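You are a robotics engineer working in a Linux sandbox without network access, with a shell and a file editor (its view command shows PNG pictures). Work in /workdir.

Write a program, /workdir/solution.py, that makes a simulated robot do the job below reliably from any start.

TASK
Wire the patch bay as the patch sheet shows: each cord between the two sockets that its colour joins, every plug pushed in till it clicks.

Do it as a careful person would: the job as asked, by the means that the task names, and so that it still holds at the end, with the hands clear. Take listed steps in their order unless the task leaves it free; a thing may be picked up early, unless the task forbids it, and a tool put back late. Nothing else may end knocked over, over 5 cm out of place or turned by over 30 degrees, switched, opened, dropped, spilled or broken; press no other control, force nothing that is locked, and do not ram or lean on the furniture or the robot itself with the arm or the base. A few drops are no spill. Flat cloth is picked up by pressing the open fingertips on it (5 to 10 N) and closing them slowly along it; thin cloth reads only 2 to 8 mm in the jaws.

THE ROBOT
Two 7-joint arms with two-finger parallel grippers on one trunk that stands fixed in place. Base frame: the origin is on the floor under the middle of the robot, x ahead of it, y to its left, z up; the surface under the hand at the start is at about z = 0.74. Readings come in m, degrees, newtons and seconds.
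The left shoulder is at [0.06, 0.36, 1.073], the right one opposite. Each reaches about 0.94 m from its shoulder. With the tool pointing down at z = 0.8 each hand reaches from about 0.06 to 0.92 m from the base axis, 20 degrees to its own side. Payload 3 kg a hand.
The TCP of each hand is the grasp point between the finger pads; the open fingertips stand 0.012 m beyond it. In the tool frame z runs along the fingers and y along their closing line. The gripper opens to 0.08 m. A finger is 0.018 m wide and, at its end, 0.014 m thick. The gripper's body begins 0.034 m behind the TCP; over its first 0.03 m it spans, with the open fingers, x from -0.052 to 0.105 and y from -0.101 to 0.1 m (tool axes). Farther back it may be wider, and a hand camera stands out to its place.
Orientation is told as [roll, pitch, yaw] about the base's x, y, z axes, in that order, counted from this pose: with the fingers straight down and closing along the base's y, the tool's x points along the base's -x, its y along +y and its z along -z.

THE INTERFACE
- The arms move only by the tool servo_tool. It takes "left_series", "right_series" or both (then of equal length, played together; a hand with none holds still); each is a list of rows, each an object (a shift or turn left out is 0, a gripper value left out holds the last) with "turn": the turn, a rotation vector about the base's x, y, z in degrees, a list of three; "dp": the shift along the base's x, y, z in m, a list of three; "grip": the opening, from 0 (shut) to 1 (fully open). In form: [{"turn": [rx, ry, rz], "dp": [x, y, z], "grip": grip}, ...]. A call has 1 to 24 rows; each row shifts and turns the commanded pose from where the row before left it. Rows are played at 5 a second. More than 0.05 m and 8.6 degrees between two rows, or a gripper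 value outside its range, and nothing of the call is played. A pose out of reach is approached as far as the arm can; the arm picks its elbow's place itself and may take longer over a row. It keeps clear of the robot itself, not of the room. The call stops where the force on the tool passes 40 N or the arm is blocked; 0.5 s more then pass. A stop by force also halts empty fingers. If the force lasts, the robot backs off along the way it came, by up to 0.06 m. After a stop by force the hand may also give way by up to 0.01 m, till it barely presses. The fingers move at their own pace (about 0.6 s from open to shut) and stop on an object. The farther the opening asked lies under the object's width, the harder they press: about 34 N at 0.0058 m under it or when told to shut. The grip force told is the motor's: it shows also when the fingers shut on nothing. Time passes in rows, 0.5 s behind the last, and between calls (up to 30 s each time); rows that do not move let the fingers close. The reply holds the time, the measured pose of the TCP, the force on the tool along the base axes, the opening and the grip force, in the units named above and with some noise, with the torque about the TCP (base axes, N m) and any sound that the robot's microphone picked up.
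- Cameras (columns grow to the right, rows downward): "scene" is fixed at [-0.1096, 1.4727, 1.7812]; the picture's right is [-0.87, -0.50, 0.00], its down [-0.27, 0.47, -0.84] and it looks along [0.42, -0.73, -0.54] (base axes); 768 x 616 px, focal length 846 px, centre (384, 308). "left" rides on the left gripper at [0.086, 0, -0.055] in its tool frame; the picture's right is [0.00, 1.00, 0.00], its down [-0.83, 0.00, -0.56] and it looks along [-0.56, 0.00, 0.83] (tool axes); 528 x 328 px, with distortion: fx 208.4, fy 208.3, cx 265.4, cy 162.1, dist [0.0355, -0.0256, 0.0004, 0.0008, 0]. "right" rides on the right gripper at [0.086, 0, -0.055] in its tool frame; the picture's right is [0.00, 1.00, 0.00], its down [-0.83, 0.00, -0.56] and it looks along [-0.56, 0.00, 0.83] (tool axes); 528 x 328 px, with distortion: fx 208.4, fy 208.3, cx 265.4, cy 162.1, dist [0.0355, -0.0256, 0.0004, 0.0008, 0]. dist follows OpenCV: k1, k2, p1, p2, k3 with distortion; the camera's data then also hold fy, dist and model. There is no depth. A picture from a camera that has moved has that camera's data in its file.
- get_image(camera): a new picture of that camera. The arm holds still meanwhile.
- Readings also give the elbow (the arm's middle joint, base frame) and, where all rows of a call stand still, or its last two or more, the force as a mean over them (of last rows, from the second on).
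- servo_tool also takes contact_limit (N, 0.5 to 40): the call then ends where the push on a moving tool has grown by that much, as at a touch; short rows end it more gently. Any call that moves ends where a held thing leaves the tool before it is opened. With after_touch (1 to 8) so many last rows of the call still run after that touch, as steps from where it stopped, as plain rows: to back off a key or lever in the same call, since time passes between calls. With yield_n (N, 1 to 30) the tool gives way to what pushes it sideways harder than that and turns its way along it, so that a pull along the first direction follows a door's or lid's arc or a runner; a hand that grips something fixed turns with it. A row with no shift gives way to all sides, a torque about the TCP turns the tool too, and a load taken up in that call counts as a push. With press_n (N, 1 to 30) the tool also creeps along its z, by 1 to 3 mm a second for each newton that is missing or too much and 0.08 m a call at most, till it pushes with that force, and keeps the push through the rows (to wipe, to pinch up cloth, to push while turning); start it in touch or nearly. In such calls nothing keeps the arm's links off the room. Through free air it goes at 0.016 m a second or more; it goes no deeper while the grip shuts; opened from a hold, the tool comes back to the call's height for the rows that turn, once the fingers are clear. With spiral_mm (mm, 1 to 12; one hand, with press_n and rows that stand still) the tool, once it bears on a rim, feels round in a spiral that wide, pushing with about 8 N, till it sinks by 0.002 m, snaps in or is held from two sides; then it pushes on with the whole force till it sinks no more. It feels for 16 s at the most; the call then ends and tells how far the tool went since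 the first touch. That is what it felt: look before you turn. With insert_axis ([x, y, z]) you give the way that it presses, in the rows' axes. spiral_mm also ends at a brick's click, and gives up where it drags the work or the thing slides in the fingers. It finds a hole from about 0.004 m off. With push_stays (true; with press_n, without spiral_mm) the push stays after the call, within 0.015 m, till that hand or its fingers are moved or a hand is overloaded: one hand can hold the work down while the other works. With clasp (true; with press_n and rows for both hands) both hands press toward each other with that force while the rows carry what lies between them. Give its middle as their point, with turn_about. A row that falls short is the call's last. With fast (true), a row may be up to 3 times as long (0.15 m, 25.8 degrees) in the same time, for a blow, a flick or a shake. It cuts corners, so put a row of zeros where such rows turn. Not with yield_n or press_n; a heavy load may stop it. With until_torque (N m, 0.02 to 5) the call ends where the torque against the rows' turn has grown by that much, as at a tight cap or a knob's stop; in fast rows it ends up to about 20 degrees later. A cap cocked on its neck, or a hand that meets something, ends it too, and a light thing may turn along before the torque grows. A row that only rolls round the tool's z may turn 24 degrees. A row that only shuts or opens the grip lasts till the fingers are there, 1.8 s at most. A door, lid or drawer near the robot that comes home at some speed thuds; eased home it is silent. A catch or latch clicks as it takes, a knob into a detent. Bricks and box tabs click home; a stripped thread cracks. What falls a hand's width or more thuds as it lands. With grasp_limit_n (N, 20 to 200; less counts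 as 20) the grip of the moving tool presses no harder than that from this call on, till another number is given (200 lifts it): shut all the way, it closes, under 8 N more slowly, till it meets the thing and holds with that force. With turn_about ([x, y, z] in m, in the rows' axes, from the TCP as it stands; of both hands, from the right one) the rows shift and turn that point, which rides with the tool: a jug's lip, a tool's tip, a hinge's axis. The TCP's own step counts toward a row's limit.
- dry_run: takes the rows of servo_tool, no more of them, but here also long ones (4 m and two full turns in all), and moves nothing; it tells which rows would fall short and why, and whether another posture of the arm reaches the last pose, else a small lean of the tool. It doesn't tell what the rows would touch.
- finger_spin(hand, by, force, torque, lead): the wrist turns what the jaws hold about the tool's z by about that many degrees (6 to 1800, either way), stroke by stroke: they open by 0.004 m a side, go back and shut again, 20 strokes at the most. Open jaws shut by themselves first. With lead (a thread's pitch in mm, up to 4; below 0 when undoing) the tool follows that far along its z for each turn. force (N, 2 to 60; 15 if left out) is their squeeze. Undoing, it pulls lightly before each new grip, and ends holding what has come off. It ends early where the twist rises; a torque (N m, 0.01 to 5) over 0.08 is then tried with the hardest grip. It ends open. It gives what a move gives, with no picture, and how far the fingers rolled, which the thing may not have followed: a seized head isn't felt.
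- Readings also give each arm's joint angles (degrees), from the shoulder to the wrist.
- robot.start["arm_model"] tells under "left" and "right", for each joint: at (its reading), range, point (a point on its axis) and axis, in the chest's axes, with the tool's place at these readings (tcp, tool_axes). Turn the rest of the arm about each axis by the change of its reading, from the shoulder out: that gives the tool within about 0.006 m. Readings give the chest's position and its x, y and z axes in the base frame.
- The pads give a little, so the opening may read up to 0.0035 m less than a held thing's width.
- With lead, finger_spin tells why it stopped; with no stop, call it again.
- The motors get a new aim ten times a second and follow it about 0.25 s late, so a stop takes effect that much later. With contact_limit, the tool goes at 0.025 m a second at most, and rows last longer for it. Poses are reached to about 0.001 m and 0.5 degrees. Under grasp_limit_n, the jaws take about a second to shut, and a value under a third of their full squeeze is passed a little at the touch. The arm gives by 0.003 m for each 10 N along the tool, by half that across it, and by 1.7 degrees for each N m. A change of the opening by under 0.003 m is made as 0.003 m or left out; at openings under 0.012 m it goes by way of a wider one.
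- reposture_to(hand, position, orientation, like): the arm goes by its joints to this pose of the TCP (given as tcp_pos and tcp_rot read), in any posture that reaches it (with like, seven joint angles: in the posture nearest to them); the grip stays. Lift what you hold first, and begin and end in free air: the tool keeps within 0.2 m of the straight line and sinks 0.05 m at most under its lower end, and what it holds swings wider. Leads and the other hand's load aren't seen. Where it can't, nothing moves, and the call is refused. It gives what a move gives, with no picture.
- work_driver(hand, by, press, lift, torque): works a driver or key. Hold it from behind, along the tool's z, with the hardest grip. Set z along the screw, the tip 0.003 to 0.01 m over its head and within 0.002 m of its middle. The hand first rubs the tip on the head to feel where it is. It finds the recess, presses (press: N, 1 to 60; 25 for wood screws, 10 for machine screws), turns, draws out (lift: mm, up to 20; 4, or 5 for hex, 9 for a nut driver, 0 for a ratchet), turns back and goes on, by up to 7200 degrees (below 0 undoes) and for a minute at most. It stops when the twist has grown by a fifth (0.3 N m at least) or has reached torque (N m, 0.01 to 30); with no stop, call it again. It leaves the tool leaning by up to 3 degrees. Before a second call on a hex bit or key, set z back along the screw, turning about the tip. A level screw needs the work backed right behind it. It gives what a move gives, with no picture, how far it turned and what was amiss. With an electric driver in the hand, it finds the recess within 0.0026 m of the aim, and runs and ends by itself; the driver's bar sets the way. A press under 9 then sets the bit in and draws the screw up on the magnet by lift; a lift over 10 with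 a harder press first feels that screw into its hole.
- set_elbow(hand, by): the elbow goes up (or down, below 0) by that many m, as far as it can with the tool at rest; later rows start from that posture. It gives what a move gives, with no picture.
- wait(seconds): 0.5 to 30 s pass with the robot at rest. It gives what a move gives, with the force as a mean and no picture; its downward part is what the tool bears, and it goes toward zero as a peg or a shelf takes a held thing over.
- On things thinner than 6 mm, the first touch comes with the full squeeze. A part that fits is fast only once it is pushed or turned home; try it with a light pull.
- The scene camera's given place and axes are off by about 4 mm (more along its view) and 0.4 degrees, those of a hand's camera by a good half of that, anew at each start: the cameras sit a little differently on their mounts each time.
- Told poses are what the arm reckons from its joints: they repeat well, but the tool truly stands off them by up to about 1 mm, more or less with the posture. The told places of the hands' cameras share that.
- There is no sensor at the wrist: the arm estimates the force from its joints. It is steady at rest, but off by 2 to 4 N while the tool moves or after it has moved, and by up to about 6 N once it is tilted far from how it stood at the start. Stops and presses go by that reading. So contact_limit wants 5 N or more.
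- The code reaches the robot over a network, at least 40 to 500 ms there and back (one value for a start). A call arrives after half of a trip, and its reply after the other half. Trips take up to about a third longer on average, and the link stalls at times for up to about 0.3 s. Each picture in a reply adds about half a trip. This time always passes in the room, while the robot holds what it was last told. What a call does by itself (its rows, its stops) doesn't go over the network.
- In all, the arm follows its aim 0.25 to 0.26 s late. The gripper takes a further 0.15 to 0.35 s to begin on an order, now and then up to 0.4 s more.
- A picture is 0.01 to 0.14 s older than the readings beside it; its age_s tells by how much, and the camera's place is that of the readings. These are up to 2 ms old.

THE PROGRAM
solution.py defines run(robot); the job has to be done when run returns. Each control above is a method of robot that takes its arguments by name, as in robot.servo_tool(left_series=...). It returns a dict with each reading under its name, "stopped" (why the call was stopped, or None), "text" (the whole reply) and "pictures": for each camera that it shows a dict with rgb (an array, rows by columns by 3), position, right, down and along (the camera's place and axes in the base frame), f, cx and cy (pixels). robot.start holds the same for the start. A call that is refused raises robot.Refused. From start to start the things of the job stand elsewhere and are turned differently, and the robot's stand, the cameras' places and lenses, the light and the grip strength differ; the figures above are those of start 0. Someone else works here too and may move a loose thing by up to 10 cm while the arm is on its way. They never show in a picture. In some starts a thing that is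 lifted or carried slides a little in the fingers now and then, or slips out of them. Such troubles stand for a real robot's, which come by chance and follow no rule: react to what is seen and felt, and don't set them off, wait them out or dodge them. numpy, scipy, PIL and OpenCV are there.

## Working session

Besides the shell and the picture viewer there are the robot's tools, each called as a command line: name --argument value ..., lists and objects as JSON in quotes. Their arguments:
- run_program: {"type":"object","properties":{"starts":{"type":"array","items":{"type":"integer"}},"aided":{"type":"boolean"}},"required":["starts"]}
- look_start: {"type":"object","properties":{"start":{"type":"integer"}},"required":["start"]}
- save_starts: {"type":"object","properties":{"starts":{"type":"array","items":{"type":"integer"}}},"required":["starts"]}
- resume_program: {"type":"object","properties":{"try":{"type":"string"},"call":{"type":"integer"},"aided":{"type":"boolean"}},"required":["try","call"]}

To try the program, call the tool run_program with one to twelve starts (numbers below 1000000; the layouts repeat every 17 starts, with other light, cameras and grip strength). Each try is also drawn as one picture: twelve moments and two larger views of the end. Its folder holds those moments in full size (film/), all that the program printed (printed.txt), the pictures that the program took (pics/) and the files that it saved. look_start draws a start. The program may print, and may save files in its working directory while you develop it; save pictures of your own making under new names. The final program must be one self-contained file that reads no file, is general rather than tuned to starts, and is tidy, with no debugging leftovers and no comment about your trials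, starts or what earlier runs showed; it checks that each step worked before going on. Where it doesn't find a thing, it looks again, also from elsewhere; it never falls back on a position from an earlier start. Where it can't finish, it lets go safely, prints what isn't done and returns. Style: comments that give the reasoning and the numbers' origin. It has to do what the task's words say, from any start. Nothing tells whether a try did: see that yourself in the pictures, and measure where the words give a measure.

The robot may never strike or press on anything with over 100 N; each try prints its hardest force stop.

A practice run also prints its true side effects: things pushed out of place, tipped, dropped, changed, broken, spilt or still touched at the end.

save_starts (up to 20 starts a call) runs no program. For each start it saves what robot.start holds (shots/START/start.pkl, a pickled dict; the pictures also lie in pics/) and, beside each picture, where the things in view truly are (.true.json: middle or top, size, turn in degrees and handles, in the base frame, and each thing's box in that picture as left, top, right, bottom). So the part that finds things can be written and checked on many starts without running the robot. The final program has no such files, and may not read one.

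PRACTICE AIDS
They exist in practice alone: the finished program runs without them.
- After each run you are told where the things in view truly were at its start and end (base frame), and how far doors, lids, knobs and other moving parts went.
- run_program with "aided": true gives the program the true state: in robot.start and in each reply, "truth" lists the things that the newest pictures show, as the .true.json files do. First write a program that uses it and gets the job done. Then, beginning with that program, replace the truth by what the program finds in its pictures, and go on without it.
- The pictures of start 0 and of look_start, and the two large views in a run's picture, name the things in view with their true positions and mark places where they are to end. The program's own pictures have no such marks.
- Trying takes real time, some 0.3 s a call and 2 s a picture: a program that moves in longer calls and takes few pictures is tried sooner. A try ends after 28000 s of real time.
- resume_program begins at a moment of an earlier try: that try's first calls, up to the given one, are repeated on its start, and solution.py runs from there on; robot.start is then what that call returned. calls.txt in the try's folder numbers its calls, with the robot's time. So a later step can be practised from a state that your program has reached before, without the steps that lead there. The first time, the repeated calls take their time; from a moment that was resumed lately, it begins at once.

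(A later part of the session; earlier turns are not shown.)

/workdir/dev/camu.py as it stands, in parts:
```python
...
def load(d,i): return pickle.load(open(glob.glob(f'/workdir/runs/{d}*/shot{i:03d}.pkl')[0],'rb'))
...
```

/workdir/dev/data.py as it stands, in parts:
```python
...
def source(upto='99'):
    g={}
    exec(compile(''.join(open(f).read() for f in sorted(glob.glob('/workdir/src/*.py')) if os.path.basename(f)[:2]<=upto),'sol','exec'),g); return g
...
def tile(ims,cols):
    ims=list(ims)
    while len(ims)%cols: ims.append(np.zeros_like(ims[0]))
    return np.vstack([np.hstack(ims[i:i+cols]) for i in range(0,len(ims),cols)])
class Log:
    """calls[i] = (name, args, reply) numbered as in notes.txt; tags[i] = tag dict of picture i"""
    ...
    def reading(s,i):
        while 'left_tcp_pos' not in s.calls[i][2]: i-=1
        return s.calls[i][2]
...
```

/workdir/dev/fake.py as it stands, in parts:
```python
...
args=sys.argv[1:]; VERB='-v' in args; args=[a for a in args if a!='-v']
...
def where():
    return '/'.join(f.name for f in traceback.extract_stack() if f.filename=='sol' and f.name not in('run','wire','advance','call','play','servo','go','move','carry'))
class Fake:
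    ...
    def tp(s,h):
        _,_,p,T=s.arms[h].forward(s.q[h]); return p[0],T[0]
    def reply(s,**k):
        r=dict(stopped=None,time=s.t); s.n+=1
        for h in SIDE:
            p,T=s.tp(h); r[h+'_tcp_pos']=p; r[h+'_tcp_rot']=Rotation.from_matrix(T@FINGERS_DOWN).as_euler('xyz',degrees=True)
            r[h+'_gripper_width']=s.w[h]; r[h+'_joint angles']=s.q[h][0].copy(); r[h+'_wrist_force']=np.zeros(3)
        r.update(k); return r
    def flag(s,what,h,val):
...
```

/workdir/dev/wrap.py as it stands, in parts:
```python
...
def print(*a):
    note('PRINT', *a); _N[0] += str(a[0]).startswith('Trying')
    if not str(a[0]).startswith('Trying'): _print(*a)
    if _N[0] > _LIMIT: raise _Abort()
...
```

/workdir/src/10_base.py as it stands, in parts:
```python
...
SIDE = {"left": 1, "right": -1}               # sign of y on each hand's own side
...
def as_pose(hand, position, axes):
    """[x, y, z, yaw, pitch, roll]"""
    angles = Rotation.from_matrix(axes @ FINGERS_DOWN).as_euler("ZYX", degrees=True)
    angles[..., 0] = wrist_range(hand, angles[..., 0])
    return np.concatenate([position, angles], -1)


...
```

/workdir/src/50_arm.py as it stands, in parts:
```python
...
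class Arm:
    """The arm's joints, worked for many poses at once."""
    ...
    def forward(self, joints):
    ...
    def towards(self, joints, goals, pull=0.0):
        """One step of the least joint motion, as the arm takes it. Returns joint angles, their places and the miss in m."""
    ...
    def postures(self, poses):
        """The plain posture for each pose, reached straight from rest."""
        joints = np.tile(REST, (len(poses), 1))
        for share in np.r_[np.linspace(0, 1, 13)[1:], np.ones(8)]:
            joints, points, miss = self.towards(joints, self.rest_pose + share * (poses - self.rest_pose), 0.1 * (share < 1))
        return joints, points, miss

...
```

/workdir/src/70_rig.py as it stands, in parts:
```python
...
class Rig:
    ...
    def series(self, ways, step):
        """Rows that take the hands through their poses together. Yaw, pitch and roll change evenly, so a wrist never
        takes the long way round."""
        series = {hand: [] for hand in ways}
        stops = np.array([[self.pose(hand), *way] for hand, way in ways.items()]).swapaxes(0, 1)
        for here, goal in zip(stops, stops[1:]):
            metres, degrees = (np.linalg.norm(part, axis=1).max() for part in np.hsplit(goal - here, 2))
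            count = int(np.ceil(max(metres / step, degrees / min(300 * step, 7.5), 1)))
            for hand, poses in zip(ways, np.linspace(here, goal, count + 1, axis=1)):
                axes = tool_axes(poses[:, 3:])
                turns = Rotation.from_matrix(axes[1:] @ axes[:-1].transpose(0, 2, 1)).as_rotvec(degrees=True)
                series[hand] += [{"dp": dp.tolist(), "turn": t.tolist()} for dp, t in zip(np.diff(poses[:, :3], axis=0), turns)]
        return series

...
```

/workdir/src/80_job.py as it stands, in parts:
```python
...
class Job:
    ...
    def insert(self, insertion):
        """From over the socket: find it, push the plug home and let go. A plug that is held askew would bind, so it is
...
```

```bash
cd /workdir && export OMP_NUM_THREADS=1; (timeout 550 python dev/fake.py 1 2 3 4 5 6 7 8 > /tmp/a.txt & timeout 550 python dev/fake.py 9 10 11 12 13 14 15 16 > /tmp/b.txt; wait); cat /tmp/a.txt /tmp/b.txt | grep -v reposture | grep -vE "insert/.* q6" | cut -c1-170 | head -150
```

```text
    88 blue Trying again: the blue cord hangs in the hand's way.
    138 white Trying again: the white cord hangs in the hand's way.
    315 orange All cords are wired.
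== 1: calls 315 sim 898 cpu 12
      white l take_hanging/hang q7 -209.000 132 [0.53 0.54 1.12] [-192  -15    0] [ -24   -2    6  111   -8   84 -209]
      white l take_hanging/hang miss 0.044 132 [0.48 0.54 1.2 ] [-189  -14   -2] [ -22  -12    2  111   -8   92 -209]
      orange l plug_in_second q6 -33.000 295 [0.56 0.08 0.85] [-180   66    0] [113  92 -75 141 -20 -33 -65]
    281 orange All cords are wired.
== 2: calls 281 sim 781 cpu 11
      blue r take_hanging miss 0.015 75 [ 0.39 -0.15  0.86] [ 27 -15   1] [ 65  -1 -34 166  -5   0   9]
      white l take_hanging/hang q7 -204.571 109 [0.37 0.41 1.2 ] [-205  -14    0] [   6  -37   -7  132  -10   97 -205]
      white r take_hanging miss 0.013 116 [ 0.39 -0.14  0.86] [ 28 -15   1] [116   3 -75 164  29   0 -16]
      yellow r take_hanging/hang q7 -209.000 150 [ 0.5  -0.39  1.13] [206 -15   0] [ -24  -13   21  121   -3   84 -209]
      yellow r take_hanging/hang miss 0.027 150 [ 0.45 -0.39  1.2 ] [203 -14   1] [ -19  -24   15  122   -2   93 -209]
      yellow l take_hanging q6 -10.876 157 [0.39 0.19 0.87] [-55 -25   0] [107 -21 -76 168  57 -11 -85]
      yellow l take_hanging miss 0.015 157 [0.39 0.2  0.86] [-28 -16  -1] [ 49  -3 -16 169  31  -3 -25]
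    84 blue Trying again: the left hand did not arrive (out of reach).
    88 blue Trying again: the left hand did not arrive (out of reach).
    92 blue Trying again: the left hand did not arrive (out of reach).
    97 blue Trying again: the left hand did not arrive (out of reach).
    289 orange All cords are wired.
== 9: calls 289 sim 801 cpu 11
      green l take_hanging q6 -11.927 30 [0.39 0.15 0.87] [-55 -25   0] [119 -14 -88 169  17 -12 -44]
      green l take_hanging miss 0.011 30 [0.39 0.14 0.87] [-29 -14   0] [136   5 -94 163  34   4 -20]
      yellow l take_hanging miss 0.014 165 [0.39 0.14 0.86] [-28 -14  -1] [121   3 -82 164  21   1 -10]
      yellow l plug_in_first/insert/release/park miss 0.030 183 [0.55 0.3  1.07] [43 16  0] [ 75 -10 -70 121   3  73  48]
    170 yellow Trying again: the yellow cord hangs in the hand's way.
    304 orange All cords are wired.
== 10: calls 304 sim 849 cpu 12
      blue r pick q6 -14.264 64 [ 0.57 -0.32  0.76] [ -7 -20   0] [ 21  34 -21 140 -32 -14  45]
      blue r pick/grip/set_opening q6 -14.264 65 [ 0.57 -0.32  0.76] [ -7 -20   0] [ 21  34 -21 140 -32 -14  45]
      blue r plug_in_first/insert/release/park miss 0.020 106 [ 0.55 -0.34  1.08] [-32  13   0] [ 70 -10 -68 119  -1  75  36]
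      white l take_hanging/hang q7 -206.054 125 [0.46 0.44 1.2 ] [-202  -14    0] [   7  -20  -13  118  -10   94 -206]
      red r plug_in_second q6 -28.666 240 [0.58 0.01 0.85] [187  74   0] [111  98 -73 129  -3 -29 -76]
      red r plug_in_second/insert/find_hole miss 0.013 242 [0.63 0.02 0.83] [182  74  -5] [103  99 -72 120   2 -27 -80]
      red r plug_in_second/insert/press miss 0.011 243 [0.62 0.02 0.83] [179  74  -9] [103  99 -71 119   6 -27 -83]
    276 orange All cords are wired.
== 11: calls 276 sim 766 cpu 11
      blue r plug_in_first/insert/release touch -0.001 85 [ 0.66 -0.12  0.84] [-67  58   0] [-29  59  47  96  19  57  61]
      white r take_hanging q6 -10.959 114 [ 0.39 -0.2   0.87] [ 55 -25   0] [107 -21 -76 168  57 -11 -85]
      white r take_hanging miss 0.014 114 [ 0.39 -0.2   0.86] [ 28 -15   1] [ 43  -4 -11 170  25  -2 -22]
      yellow l take_hanging miss 0.014 154 [0.39 0.14 0.86] [-27 -14   0] [127   4 -87 164  25   2 -12]
      yellow l plug_in_first/insert/release/park miss 0.018 171 [0.55 0.3  1.07] [43 16  0] [ 72 -10 -67 121   3  73  48]
    281 orange All cords are wired.
== 12: calls 281 sim 785 cpu 10
      green l pick q7 -207.397 21 [0.45 0.37 0.76] [-205  -24    0] [  33   28  -28  140    8   38 -207]
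      green l pick/grip/set_opening q7 -207.397 22 [0.45 0.37 0.76] [-205  -24    0] [  33   28  -28  140    8   38 -207]
      blue r take_hanging miss 0.012 74 [ 0.39 -0.12  0.86] [ 28 -15   1] [101   2 -63 163   6   0   5]
      white l take_hanging/hang q7 -209.000 109 [0.44 0.57 1.2 ] [-180   -6    0] [ -33  -18    5  118   -2   85 -209]
      yellow l take_hanging q4 171.258 157 [0.39 0.22 0.87] [-28 -16   0] [ 35  -6  -4 171  33  -2 -30]
      red l plug_in_first/insert/release miss 0.021 213 [0.66 0.34 0.88] [66 66  0] [-164  -59  136   81   74  118   27]
      orange r plug_in_first/insert/release/park miss 0.028 256 [ 0.55 -0.31  1.07] [-43  16   0] [-102   12  107  120    1   73   49]
    289 orange All cords are wired.
== 13: calls 289 sim 815 cpu 12
      green l take_hanging/find_hanging q4 171.326 29 [0.36 0.12 0.94] [-55 -25   0] [ 50 -19  -5 171  39   4 -49]
      green l take_hanging q4 172.633 30 [0.37 0.18 0.9 ] [-55 -25   0] [ 68 -18 -33 173  48  -1 -69]
      blue l let_go q6 -18.951 78 [0.42 0.2  0.79] [  0 -20   0] [-119  -21  149  164    0  -19   33]
      blue l let_go/release/set_opening q6 -18.951 79 [0.42 0.2  0.79] [  0 -20   0] [-119  -21  149  164    0  -19   33]
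      blue l let_go/release q6 -17.156 80 [0.42 0.2  0.8 ] [  0 -20   0] [-114  -18  145  165    3  -17   31]
      blue l let_go/release q4 174.000 80 [0.35 0.2  0.88] [  0 -20   0] [-14 -22  69 174  59   4  -2]
      blue l let_go/release miss 0.020 80 [0.34 0.18 0.9 ] [  0 -21  -1] [ -9 -28  67 174  62  10  -2]
      blue l let_go/release/park/rise q4 173.790 81 [0.34 0.18 0.93] [  0 -19  -1] [ -6 -42  62 174  57  26   1]
      blue r take_hanging/hang q7 119.000 84 [ 0.43 -0.05  1.01] [-68  -6   0] [ 89  -8 -47 134 -13  54 119]
      blue r take_hanging/hang miss 0.020 84 [ 0.45 -0.05  1.09] [-66 -13  -1] [ 86 -10 -41 123 -19  71 119]
      blue r plug_in_first/side_by_side q7 117.768 93 [ 0.48 -0.03  1.15] [-70 -15   0] [ 83  -3 -39 108 -16  80 118]
      white l take_hanging/hang q7 -209.000 123 [0.51 0.58 1.05] [-190  -17    0] [ -27    2    4  117  -10   75 -209]
      white l take_hanging/hang miss 0.076 123 [0.42 0.58 1.2 ] [-185  -14   -3] [ -16  -18   -9  117  -13   91 -209]
      yellow l take_hanging/find_hanging q4 171.422 169 [0.36 0.12 0.94] [-55 -25   0] [ 50 -19  -6 171  38   4 -48]
      yellow l take_hanging q4 172.840 170 [0.37 0.18 0.9 ] [-55 -25   0] [ 68 -18 -34 173  46  -1 -68]
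      orange r take_hanging/hang q7 117.581 249 [ 0.49 -0.03  1.11] [-70 -14   0] [-24   1  66 112 -15  74 118]
    131 white Trying again: the white cord hangs in the hand's way.
    302 orange All cords are wired.
== 14: calls 302 sim 836 cpu 12
      blue r take_hanging miss 0.014 91 [ 0.39 -0.2   0.87] [ 20 -14   0] [  5  -7  24 170   8   2   2]
      white r take_hanging miss 0.010 141 [ 0.39 -0.2   0.87] [ 28 -15   0] [ 28  -5   3 170  21  -1 -17]
      yellow l take_hanging q6 -11.927 182 [0.39 0.14 0.87] [-55 -25   0] [119 -14 -88 169  15 -12 -42]
      yellow l plug_in_first/insert/release/park miss 0.032 199 [0.55 0.3  1.07] [43 16  0] [ 75 -10 -70 121   3  73  48]
    302 orange All cords are wired.
== 15: calls 302 sim 838 cpu 12
      white r take_hanging miss 0.013 143 [ 0.39 -0.14  0.86] [ 27 -16   1] [125   4 -82 164  36   1 -20]
      yellow r take_hanging/hang q7 -209.000 177 [ 0.42 -0.44  1.15] [205 -15   0] [   2  -26   -9  131  -11   88 -209]
      yellow r take_hanging/hang miss 0.011 177 [ 0.4  -0.44  1.2 ] [205 -14   0] [   4  -31  -10  128  -12   95 -209]
      yellow l take_hanging q6 -11.030 183 [0.39 0.19 0.87] [-55 -25   0] [107 -21 -76 168  56 -11 -84]
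      yellow l take_hanging miss 0.023 183 [0.39 0.2  0.86] [-20 -15  -2] [ 37  -2  -6 170  19  -2  -9]
    294 orange All cords are wired.
== 16: calls 294 sim 821 cpu 11
      white l pick/travel q7 -209.000 114 [0.52 0.4  1.03] [-216  -24   -2] [   0    0    1  124  -15   76 -209]
      white l pick/travel miss 0.020 114 [0.52 0.4  1.03] [-216  -24   -2] [   0    0    1  124  -15   76 -209]
      white l pick q7 -204.305 118 [0.52 0.4  0.82] [-220  -24    0] [   0   22    0  130  -21   49 -204]
      white l take_hanging/hang q7 -209.000 119 [0.52 0.4  0.9 ] [-220  -21    0] [  -1   10    1  132  -17   55 -209]
      white l take_hanging/hang miss 0.034 119 [0.48 0.4  1.09] [-212  -16   -2] [   2  -16   -3  131  -11   77 -209]
      yellow r take_hanging/hang q7 -209.000 163 [ 0.49 -0.43  1.15] [200  -7   0] [ -14  -19    6  126   -2   79 -209]
      yellow r take_hanging/hang miss 0.020 163 [ 0.46 -0.43  1.2 ] [200  -6   0] [ -12  -24    2  124   -2   86 -209]
      red r plug_in_second q6 -21.449 229 [0.53 0.05 0.85] [187  58   0] [112  74 -72 130 -30 -21 -72]
      orange l plug_in_second q6 -28.108 271 [ 0.57 -0.02  0.86] [-180   73    7] [114  99 -76 130 -12 -28 -65]
      orange l plug_in_second miss 0.014 270 [ 0.53 -0.01  0.86] [-182   73    6] [122  99 -75 137 -13 -28 -62]
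      orange l plug_in_second/insert/find_hole miss 0.015 275 [ 0.63 -0.03  0.84] [-181   74    7] [103  99 -73 119   1 -26 -79]
      orange l plug_in_second/insert/press miss 0.011 276 [ 0.63 -0.03  0.83] [-178   74   10] [103  99 -71 118   5 -26 -81]Traceback (most recent call last):
  File "/workdir/dev/fake.py", line 106, in <module>
    for n in map(int,args): trial(n)
                            ~~~~~^^^
  File "/workdir/dev/fake.py", line 102, in trial
    try: G['run'](F)
         ~~~~~~~~^^^
  File "sol", line 1647, in run
  File "sol", line 1628, in wire
  File "sol", line 1597, in advance
  File "sol", line 1457, in let_go
  File "sol", line 1445, in side_by_side
  File "sol", line 1371, in carry
  File "sol", line 1110, in go
  File "sol", line 1095, in play
  File "sol", line 1054, in call
  File "/workdir/dev/fake.py", line 67, in servo_tool
    assert np.linalg.norm(dp)<=.05 and np.linalg.norm(t)<=8.6,row
           ^^^^^^^^^^^^^^^^^^^^^^^^^^^^^^^^^^^^^^^^^^^^^^^^^^
AssertionError: {'dp': [0.005095643881748602, 0.010480955066485956, 0.00047073334347247364], 'turn': [-3.8193115967185594, -3.0000880531317, 7.8118207524885275]}
```

```bash
cd /workdir && python - <<'E'
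import re
p='src/70_rig.py'; s=open(p).read()
s=s.replace("""            metres, degrees = (np.linalg.norm(part, axis=1).max() for part in np.hsplit(goal - here, 2))
            count = int(np.ceil(max(metres / step, degrees / min(300 * step, 7.5), 1)))""","""            yaw, pitch, roll = np.abs(goal - here)[:, 3:].T
            metres, degrees = np.linalg.norm((goal - here)[:, :3], axis=1).max(), np.hypot(yaw + roll, pitch).max()
            count = int(np.ceil(max(metres / step, degrees / min(300 * step, 8), 1)))""")
open(p,'w').write(s)
p='dev/fake.py'; s=open(p).read()
s=s.replace("""        r.update(k); return r""","""        if TRACE and TRACE[0]<=s.n<=TRACE[1]:
            print(s.n,where()[-28:].rjust(28),*[f"{as_pose(h,*s.tp(h))[:3].round(2)} {as_pose(h,*s.tp(h))[3:].round().astype(int)} {s.q[h][0].round().astype(int)}" for h in SIDE if h[0] in TRACE[2]])
        r.update(k); return r""").replace("RATE=0\n","RATE=0; TRACE=None\nif '-t' in args: i=args.index('-t'); TRACE=int(args[i+1]),int(args[i+2]),args[i+3]; del args[i:i+4]\n")
open(p,'w').write(s)
E
export OMP_NUM_THREADS=1; python dev/fake.py -t 232 262 l 0 | grep -v '^  ' | head -40; python dev/fake.py -t 212 243 r 10 | grep -v '^  ' | head -40
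```

```text
232            take_hanging/hang [0.36 0.55 1.15] [0 0 0] [-13 -39 -16 142 -10  76 -23]
233            take_hanging/hang [0.36 0.55 1.15] [0 0 0] [-13 -39 -16 142 -10  76 -23]
234            take_hanging/hang [0.36 0.55 1.15] [0 0 0] [-13 -39 -16 142 -10  76 -23]
235            take_hanging/hang [0.36 0.55 1.15] [0 0 0] [-13 -39 -16 142 -10  76 -23]
236            take_hanging/hang [0.36 0.55 1.15] [0 0 0] [-13 -39 -16 142 -10  76 -23]
237    take_hanging/find_hanging [0.45 0.1  0.94] [-55 -25   0] [ 53  -4 -15 153  45   9 -60]
238    take_hanging/find_hanging [0.54 0.11 0.94] [-110  -25    0] [  45   12  -24  127   41   50 -117]
239                 take_hanging [0.49 0.22 0.87] [-160   40    0] [  71    8  -52  148 -105   19  -38]
240                 take_hanging [ 0.42 -0.01  0.81] [-160   79  -10] [ 94  43 -28 122 -66  68 -26]
241                 take_hanging [0.49 0.03 0.82] [-160   79  -10] [ 89  44 -32 123 -73  62 -25]
242 ake_hanging/grip/set_opening [0.49 0.03 0.82] [-160   79  -10] [ 89  44 -32 123 -73  62 -25]
243   plug_in_first/side_by_side [0.47 0.18 1.07] [-180   20    0] [  81  -40  -51  146  -53   54 -117]
244                plug_in_first [ 0.5  -0.03  1.07] [-180   20    0] [ 111    1  -67  123  -19   44 -124]
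245                plug_in_first [ 0.5  -0.03  1.01] [-180   20    0] [ 106   11  -64  127   -8   34 -130]
246                plug_in_first [0.5  0.05 0.96] [-180   20    0] [ 106    6  -70  139  -15   23 -130]
247 ug_in_first/insert/find_hole [0.5  0.05 0.96] [-180   20    0] [ 106    6  -70  139  -15   23 -130]
248 ug_in_first/insert/find_hole [0.5  0.05 0.96] [-180   20    0] [ 106    6  -70  139  -15   23 -130]
249   plug_in_first/insert/press [0.5  0.05 0.96] [-180   20    0] [ 106    6  -70  139  -15   23 -130]
250 t/insert/release/set_opening [0.5  0.05 0.96] [-180   20    0] [ 106    6  -70  139  -15   23 -130]
251 plug_in_first/insert/release [0.5  0.05 0.96] [-180   20    0] [ 106    6  -70  139  -15   23 -130]
252 rst/insert/release/park/rise [0.5  0.05 0.96] [-180   20    0] [ 106    6  -70  139  -15   23 -130]
253 in_first/insert/release/park [0.5  0.05 0.96] [-180   20    0] [ 106    6  -70  139  -15   23 -130]
254 in_first/insert/release/park [0.5  0.05 0.96] [-180   20    0] [ 106    6  -70  139  -15   23 -130]
255               plug_in_second [0.53 0.08 0.85] [-180   74    0] [118  91 -64 146  14 -30 -90]
256               plug_in_second [0.63 0.08 0.85] [-180   74    0] [101  93 -68 131   9 -31 -91]
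257 g_in_second/insert/find_hole [0.63 0.08 0.85] [-180   74    0] [101  93 -68 130  10 -31 -91]
258 g_in_second/insert/find_hole [0.63 0.08 0.82] [-180   74    0] [101  97 -66 128  12 -30 -90]
259  plug_in_second/insert/press [0.63 0.08 0.81] [-180   74    0] [101  99 -66 127  13 -30 -89]
260 d/insert/release/set_opening [0.63 0.08 0.81] [-180   74    0] [101  99 -66 127  13 -30 -89]
261 lug_in_second/insert/release [0.51 0.08 0.88] [-180   74    0] [122  87 -66 150  13 -29 -91]
262 ond/insert/release/park/rise [0.51 0.08 1.03] [-180   25    0] [ 162   12 -128  141  -10   26 -137]
== 0: calls 277 sim 770 cpu 10
212                         pick [ 0.36 -0.55  1.15] [0 0 0] [-11 -39 -17 142 -11  76 -22]
213        pick/grip/set_opening [ 0.36 -0.55  1.15] [0 0 0] [-11 -39 -17 142 -11  76 -22]
214                         pick [ 0.36 -0.55  1.15] [0 0 0] [-11 -39 -17 142 -11  76 -22]
215            take_hanging/hang [ 0.36 -0.55  1.15] [0 0 0] [-11 -39 -17 142 -11  76 -22]
216            take_hanging/hang [ 0.36 -0.55  1.15] [0 0 0] [-11 -39 -17 142 -11  76 -22]
217            take_hanging/hang [ 0.36 -0.55  1.15] [0 0 0] [-11 -39 -17 142 -11  76 -22]
218            take_hanging/hang [ 0.36 -0.55  1.15] [0 0 0] [-11 -39 -17 142 -11  76 -22]
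219    take_hanging/find_hanging [ 0.45 -0.07  0.94] [ 55 -25   0] [ 51  -2 -11 151  43   9 -56]
220    take_hanging/find_hanging [ 0.54 -0.09  0.94] [110 -25   0] [  42   13  -18  125   40   48 -115]
221                 take_hanging [ 0.49 -0.2   0.87] [164  34   0] [ 65   9 -46 147 -95  13 -52]
222                 take_hanging [0.46 0.03 0.83] [164  67  16] [ 86  39 -26 117 -64  61 -40]
223                 take_hanging [ 0.53 -0.    0.83] [164  67  16] [ 81  42 -30 116 -69  54 -40]
224 ake_hanging/grip/set_opening [ 0.53 -0.    0.83] [164  67  16] [ 81  42 -30 116 -69  54 -40]
225   plug_in_first/side_by_side [ 0.47 -0.15  1.07] [180  20   0] [  76  -31  -44  145  -44   49 -119]
226                plug_in_first [0.5  0.08 1.07] [180  20   0] [  92    9  -46  115  -11   45 -126]
227                plug_in_first [0.5  0.08 1.01] [180  20   0] [  90   15  -45  119   -8   37 -127]
228                plug_in_first [ 0.5  -0.    0.96] [180  20   0] [  89   10  -49  133  -13   26 -127]
229 ug_in_first/insert/find_hole [ 0.5  -0.    0.96] [180  20   0] [  89   10  -49  133  -13   26 -127]
230 ug_in_first/insert/find_hole [ 0.5  -0.    0.96] [180  20   0] [  89   10  -49  133  -13   26 -127]
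231   plug_in_first/insert/press [ 0.5  -0.    0.96] [180  20   0] [  89   10  -49  133  -13   26 -127]
232 t/insert/release/set_opening [ 0.5  -0.    0.96] [180  20   0] [  89   10  -49  133  -13   26 -127]
233 plug_in_first/insert/release [ 0.5  -0.    0.96] [180  20   0] [  89   10  -49  133  -13   26 -127]
234 rst/insert/release/park/rise [ 0.5  -0.    0.96] [180  20   0] [  89   10  -49  133  -13   26 -127]
235 in_first/insert/release/park [ 0.5  -0.    0.96] [180  20   0] [  89   10  -49  133  -13   26 -127]
236 in_first/insert/release/park [ 0.5  -0.    0.96] [180  20   0] [  89   10  -49  133  -13   26 -127]
237               plug_in_second [0.53 0.   0.85] [188  74   0] [121  97 -71 138  -1 -28 -76]
238               plug_in_second [0.63 0.01 0.85] [187  74   0] [104  98 -75 122  -3 -28 -78]
239 g_in_second/insert/find_hole [0.63 0.01 0.85] [188  74   0] [104  99 -75 121  -3 -28 -77]
240 g_in_second/insert/find_hole [0.63 0.02 0.83] [183  74  -4] [103  99 -71 119   4 -27 -83]
241  plug_in_second/insert/press [0.63 0.02 0.82] [180  74  -7] [103  99 -70 119   7 -27 -84]
242 d/insert/release/set_opening [0.63 0.02 0.82] [180  74  -7] [103  99 -70 119   7 -27 -84]
243 lug_in_second/insert/release [0.51 0.01 0.89] [180  74  -7] [123  88 -71 143   5 -28 -86]
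== 10: calls 299 sim 834 cpu 11
```

```bash
cd /workdir && cat > dev/k3.py <<'E'
from data import *
G=source(); globals().update({k:v for k,v in G.items() if not k.startswith('__')})
st=pickle.load(open('shots/0/start.pkl','rb')); A=Arm(st,'left')
q0=np.array([106,6,-70,139,-15,23,-130.]); _,_,p,T=A.forward(q0[None]); here=as_pose('left',p[0],T[0]); goal=np.array([.53,.08,.85,-180,74,0])
print(A.postures(np.array([here,goal,[.63,.08,.81,-180,74,0],[.63,.08,.81,-160,74,0]]))[0].round())
swerves = np.array([0, 20, -20, 40, -40, 60, -60])
halfway = (here + goal) / 2 + np.outer(swerves, [0, 0, 0, 1, 0, 0])
joints=np.tile(q0,(7,1))
for i,goals in enumerate(np.r_[np.linspace(here, halfway, 16), np.linspace(halfway, goal, 16)]):
    joints,_,miss=A.towards(A.towards(joints,goals)[0],goals)
    if i%4==3: print(i,joints[[0,3,5]].round().astype(int).tolist(),miss[[0,3,5]].round(3))
print(joints.round())
E
python dev/k3.py
```

```text
[[  20.    2.   15.  138.  -28.   25. -121.]
 [  31.   23.   10.  140. -135.   64.  -15.]
 [  34.   37.   -0.  122. -141.   57.  -14.]
 [  38.   40.   -0.  116. -113.   63.  -23.]]
3 [[108, 10, -73, 142, -19, 15, -125], [110, 12, -74, 140, -18, 19, -117], [111, 14, -74, 139, -18, 21, -113]] [0.    0.001 0.001]
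7 [[109, 19, -74, 144, -21, 4, -119], [114, 24, -76, 140, -16, 17, -104], [114, 27, -75, 137, -13, 24, -97]] [0.    0.001 0.001]
11 [[110, 31, -74, 147, -19, -7, -114], [115, 36, -74, 138, -12, 20, -92], [113, 38, -72, 132, -7, 34, -84]] [0.    0.    0.001]
15 [[110, 43, -73, 148, -14, -17, -110], [115, 46, -72, 134, -8, 28, -83], [109, 48, -68, 123, -2, 49, -74]] [0.    0.    0.001]
19 [[111, 53, -71, 148, -10, -23, -106], [116, 52, -72, 137, -11, 18, -82], [113, 52, -69, 129, -8, 37, -75]] [0.    0.001 0.001]
23 [[112, 65, -69, 148, -2, -28, -102], [118, 64, -73, 142, -14, 2, -79], [117, 60, -71, 137, -14, 17, -74]] [0.    0.001 0.001]
27 [[114, 78, -66, 147, 8, -31, -97], [119, 80, -72, 145, -12, -14, -75], [120, 77, -73, 143, -17, -6, -69]] [0.    0.001 0.001]
31 [[117, 90, -63, 145, 17, -30, -93], [121, 98, -69, 146, -3, -29, -70], [122, 99, -70, 146, -8, -29, -64]] [0.    0.001 0.01 ]
[[ 117.   90.  -63.  145.   17.  -30.  -93.]
 [ 120.   95.  -67.  146.    5.  -29.  -79.]
 [ 113.   84.  -58.  144.   30.  -32. -108.]
 [ 121.   98.  -69.  146.   -3.  -29.  -70.]
 [ 109.   78.  -53.  142.   40.  -33. -122.]
 [ 122.   99.  -70.  146.   -8.  -29.  -64.]
 [  95.   63.  -40.  138.   51.  -33. -146.]]
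```

```bash
cd /workdir && python - <<'E'
import sys; sys.path.insert(0,'/workdir/dev')
from data import *
for run in ('016_start13','016_start0','016_start3','014_start0'):
    L=Log(run)
    for i,c in enumerate(L.calls):
        if c[0]=='reposture_to':
            h=c[1]['hand']; b=L.reading(i-1)
            print(run[-7:],i,h[0],'%.1f s'%(c[2]['time']-b['time']),np.round(b[h+'_joint angles']).astype(int),np.round(c[1]['like']).astype(int),np.round(c[2][h+'_joint angles']).astype(int),c[2]['stopped'])
E
export OMP_NUM_THREADS=1; python dev/fake.py -t 70 90 l 3 | grep -v '^      ' | head -30
```

```text
start13 25 r 2.6 s [ 28 -56 -43 139 -34  88   1] [-12 -39 -16 142 -10  76 -23] [-12 -39 -16 142 -10  76 -23] None
start13 74 l 2.1 s [ 35 -62 -46 138 -39  93   6] [-12 -39 -16 142 -10  76 -23] [-13 -39 -16 142 -10  76 -23] None
start13 126 l 1.9 s [-53 -39  17 142  11  77 -43] [-12 -39 -16 142 -10  76 -23] [-13 -39 -16 142 -10  76 -23] None
start13 152 r 3.0 s [ 40 -66 -47 138 -43  97  10] [-12 -39 -16 142 -10  76 -23] [-13 -39 -16 142 -10  76 -23] None
start13 164 l 1.6 s [ 19 -50 -38 140 -28  84  -4] [-13 -39 -16 141 -10  77 -22] [-13 -38 -16 141 -10  77 -22] None
start13 203 r 2.4 s [ 47 -73 -48 137 -47 103  16] [-12 -39 -16 142 -10  77 -23] [-13 -39 -16 142 -10  77 -23] None
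start13 231 r 2.1 s [ 38 -64 -47 138 -41  94   8] [-13 -39 -16 142 -10  76 -23] [-13 -39 -16 142 -10  76 -23] None
start13 244 l 7.0 s [-144   62  134  138  -40   93    7] [-12 -39 -16 142 -10  76 -23] [-12 -39 -16 142 -10  76 -23] None
start13 341 r 1.6 s [-42 -38   7 142   5  76 -37] [-12 -39 -16 142 -10  76 -23] [-13 -39 -16 142 -10  76 -23] None
start13 384 l 1.5 s [-39 -37   5 142   3  75 -36] [-12 -39 -16 142 -10  76 -23] [-13 -39 -16 142 -10  76 -23] None
start13 476 r 2.3 s [ 40 -67 -47 138 -43  97  11] [-13 -39 -16 142 -10  76 -23] [-13 -39 -16 142 -10  76 -23] None
_start0 26 r 2.5 s [ 23 -52 -40 140 -31  86  -2] [-12 -39 -16 142 -10  76 -22] [-12 -39 -16 142 -10  76 -22] None
_start0 66 l 5.1 s [ 107   45 -149  141   22   80  -54] [-12 -39 -16 142 -10  76 -23] [-12 -39 -16 142 -10  76 -22] None
_start0 137 r 1.5 s [-36 -37   3 142   2  76 -34] [-12 -39 -16 141 -10  77 -22] [-12 -39 -16 141 -10  77 -22] None
_start0 147 r 2.1 s [-32 -35   1 139  -1  79 -32] [-12 -37 -15 138 -10  80 -22] [-12 -37 -15 138 -10  80 -22] None
_start0 157 r 1.6 s [ 13 -47 -35 141 -25  82  -8] [-13 -39 -16 142 -10  76 -23] [-12 -39 -16 142 -10  76 -23] None
_start3 25 r 1.5 s [ 10 -46 -33 141 -23  81 -10] [-13 -39 -16 142 -10  76 -23] [-12 -39 -16 142 -10  76 -23] None
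_start3 61 r 1.7 s [-44 -38   9 142   6  76 -38] [-13 -39 -16 142 -10  76 -22] [-13 -39 -15 142 -10  76 -22] None
_start3 105 l 2.3 s [ 40 -66 -47 138 -43  97  10] [-13 -39 -16 142 -10  76 -23] [-13 -39 -16 142 -10  76 -23] None
_start3 117 r 1.7 s [ 23 -53 -41 140 -31  86  -1] [-13 -39 -16 142 -10  76 -23] [-13 -39 -16 142 -10  76 -23] None
_start3 165 r 1.8 s [ 24 -53 -41 140 -32  86  -1] [-12 -39 -16 141 -10  77 -23] [-12 -39 -16 142 -10  76 -23] None
_start3 239 r 2.0 s [ 31 -58 -44 139 -36  90   4] [-12 -39 -16 142 -10  76 -23] [-13 -39 -16 142 -10  76 -23] None
_start3 301 l 2.0 s [ 33 -60 -45 139 -38  91   5] [-12 -39 -16 142 -10  76 -23] [-13 -39 -16 142 -10  76 -23] None
_start3 414 l 1.8 s [ 22 -52 -40 140 -30  85  -3] [-13 -39 -16 142 -10  76 -23] [-12 -39 -16 142 -10  76 -23] None
_start3 434 r 1.4 s [  8 -45 -31 141 -21  80 -11] [-12 -39 -16 142 -10  76 -22] [-13 -39 -16 142 -10  76 -22] None
_start3 482 r 2.0 s [-54 -39  17 142  11  76 -43] [-12 -39 -16 142 -10  76 -23] [-13 -39 -16 142 -10  76 -23] None
_start3 515 l 1.6 s [ 15 -48 -36 140 -26  82  -7] [-13 -39 -16 142 -10  76 -23] [-13 -39 -16 142 -10  76 -23] None
_start0 26 r 1.9 s [ 23 -53 -41 140 -31  85  -2] [-12 -39 -16 142 -10  76 -23] [-12 -39 -16 142 -10  76 -22] None
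_start0 123 r 1.7 s [-37 -37   4 142   2  76 -34] [-13 -39 -16 141 -10  77 -22] [-13 -39 -16 141 -10  77 -23] None
_start0 159 r 2.1 s [ 35 -62 -46 139 -39  93   6] [-12 -39 -16 142 -10  76 -23] [-13 -39 -16 142 -10  76 -23] None
_start0 176 l 1.5 s [  9 -45 -32 141 -22  80 -11] [-13 -39 -16 142 -10  76 -23] [-13 -39 -16 142 -10  76 -23] None
_start0 200 r 2.0 s [ 31 -58 -44 139 -36  90   4] [-13 -39 -16 142 -10  77 -23] [-13 -39 -16 142 -10  77 -23] None
_start0 212 r 2.1 s [ 32 -58 -45 139 -36  90   4] [-12 -39 -16 141 -10  76 -23] [-13 -38 -16 141 -10  77 -23] None
_start0 224 r 2.0 s [ 31 -58 -44 139 -36  90   4] [-13 -39 -16 142 -10  76 -23] [-13 -39 -16 142 -10  76 -23] None
_start0 236 r 2.0 s [ 31 -58 -44 139 -36  90   3] [-12 -39 -16 142 -10  76 -23] [-13 -39 -16 142 -10  76 -23] None
70 n_second/insert/release/park [0.36 0.55 1.15] [0 0 0] [-13 -39 -16 142 -10  76 -23]
71 n_second/insert/release/park [0.36 0.55 1.15] [0 0 0] [-13 -39 -16 142 -10  76 -23]
72 ick/locate/look_at/look_from [0.36 0.55 1.15] [0 0 0] [-13 -39 -16 142 -10  76 -23]
73 ick/locate/look_at/look_from [0.36 0.55 1.15] [0 0 0] [-13 -39 -16 142 -10  76 -23]
74          pick/clear_for/park [0.36 0.55 1.15] [0 0 0] [-13 -39 -16 142 -10  76 -23]
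75                  pick/travel [ 0.52 -0.26  1.03] [-153  -16    0] [  44   54   11   43    7   87 -102]
76                  pick/travel [ 0.52 -0.26  0.81] [-153  -16    0] [  44   65   10   56    7   64 -107]
77                         pick [ 0.52 -0.26  0.77] [-153  -16    0] [  45   69   10   54    7   62 -108]
78                         pick [ 0.52 -0.26  0.75] [-153  -16    0] [  45   71   10   51    7   62 -108]
79        pick/grip/set_opening [ 0.52 -0.26  0.75] [-153  -16    0] [  45   71   10   51    7   62 -108]
80                         pick [ 0.52 -0.26  0.81] [-153  -16    0] [  44   64   10   56    7   64 -107]
81            take_hanging/hang [0.45 0.06 0.9 ] [-133  -63 -100] [  46   96    3    6  -40  171 -189]
82            take_hanging/hang [0.47 0.07 0.93] [-129  -50 -109] [  48   99   -4    6  -65  173 -209]
83            take_hanging/hang [0.47 0.04 0.91] [-150  -40  -99] [  52   98    8    6  -69  165 -189]
84            take_hanging/hang [ 0.49 -0.03  0.94] [-171  -42 -103] [  60   99    2    6  -84  151 -209]
85            take_hanging/hang [ 0.43 -0.09  0.92] [-182  -46 -100] [  68   99    7    6  -86  149 -209]
86            take_hanging/hang [ 0.43 -0.11  0.93] [-187  -43 -101] [  70   99    5    6  -88  146 -209]
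    86 blue Trying again: the left hand did not arrive (out of reach).
87            take_hanging/hang [ 0.35 -0.04  0.88] [-157  -32  -98] [  63   99   16    6  -57  169 -161]
88            take_hanging/hang [ 0.38 -0.03  0.96] [-148  -31 -107] [  63   99    0    6  -80  176 -201]
89            take_hanging/hang [ 0.18 -0.17  0.95] [-199  -21 -102] [  93   99   12    6  -94  161 -189]
90            take_hanging/hang [ 0.19 -0.19  0.96] [-204  -15 -104] [  93   99   10    6 -101  157 -190]
    90 blue Trying again: the left hand did not arrive (out of reach).
    95 blue Trying again: the left hand did not arrive (out of reach).
    100 blue Trying again: the left hand did not arrive (out of reach).
    104 blue Trying again: the left hand did not arrive (out of reach).
    108 blue Trying again: the left hand did not arrive (out of reach).
    111 blue Trying again: the left hand did not arrive (out of reach).
    114 blue Trying again: the left hand did not arrive (out of reach).
    117 blue Trying again: the left hand did not arrive (out of reach).
```

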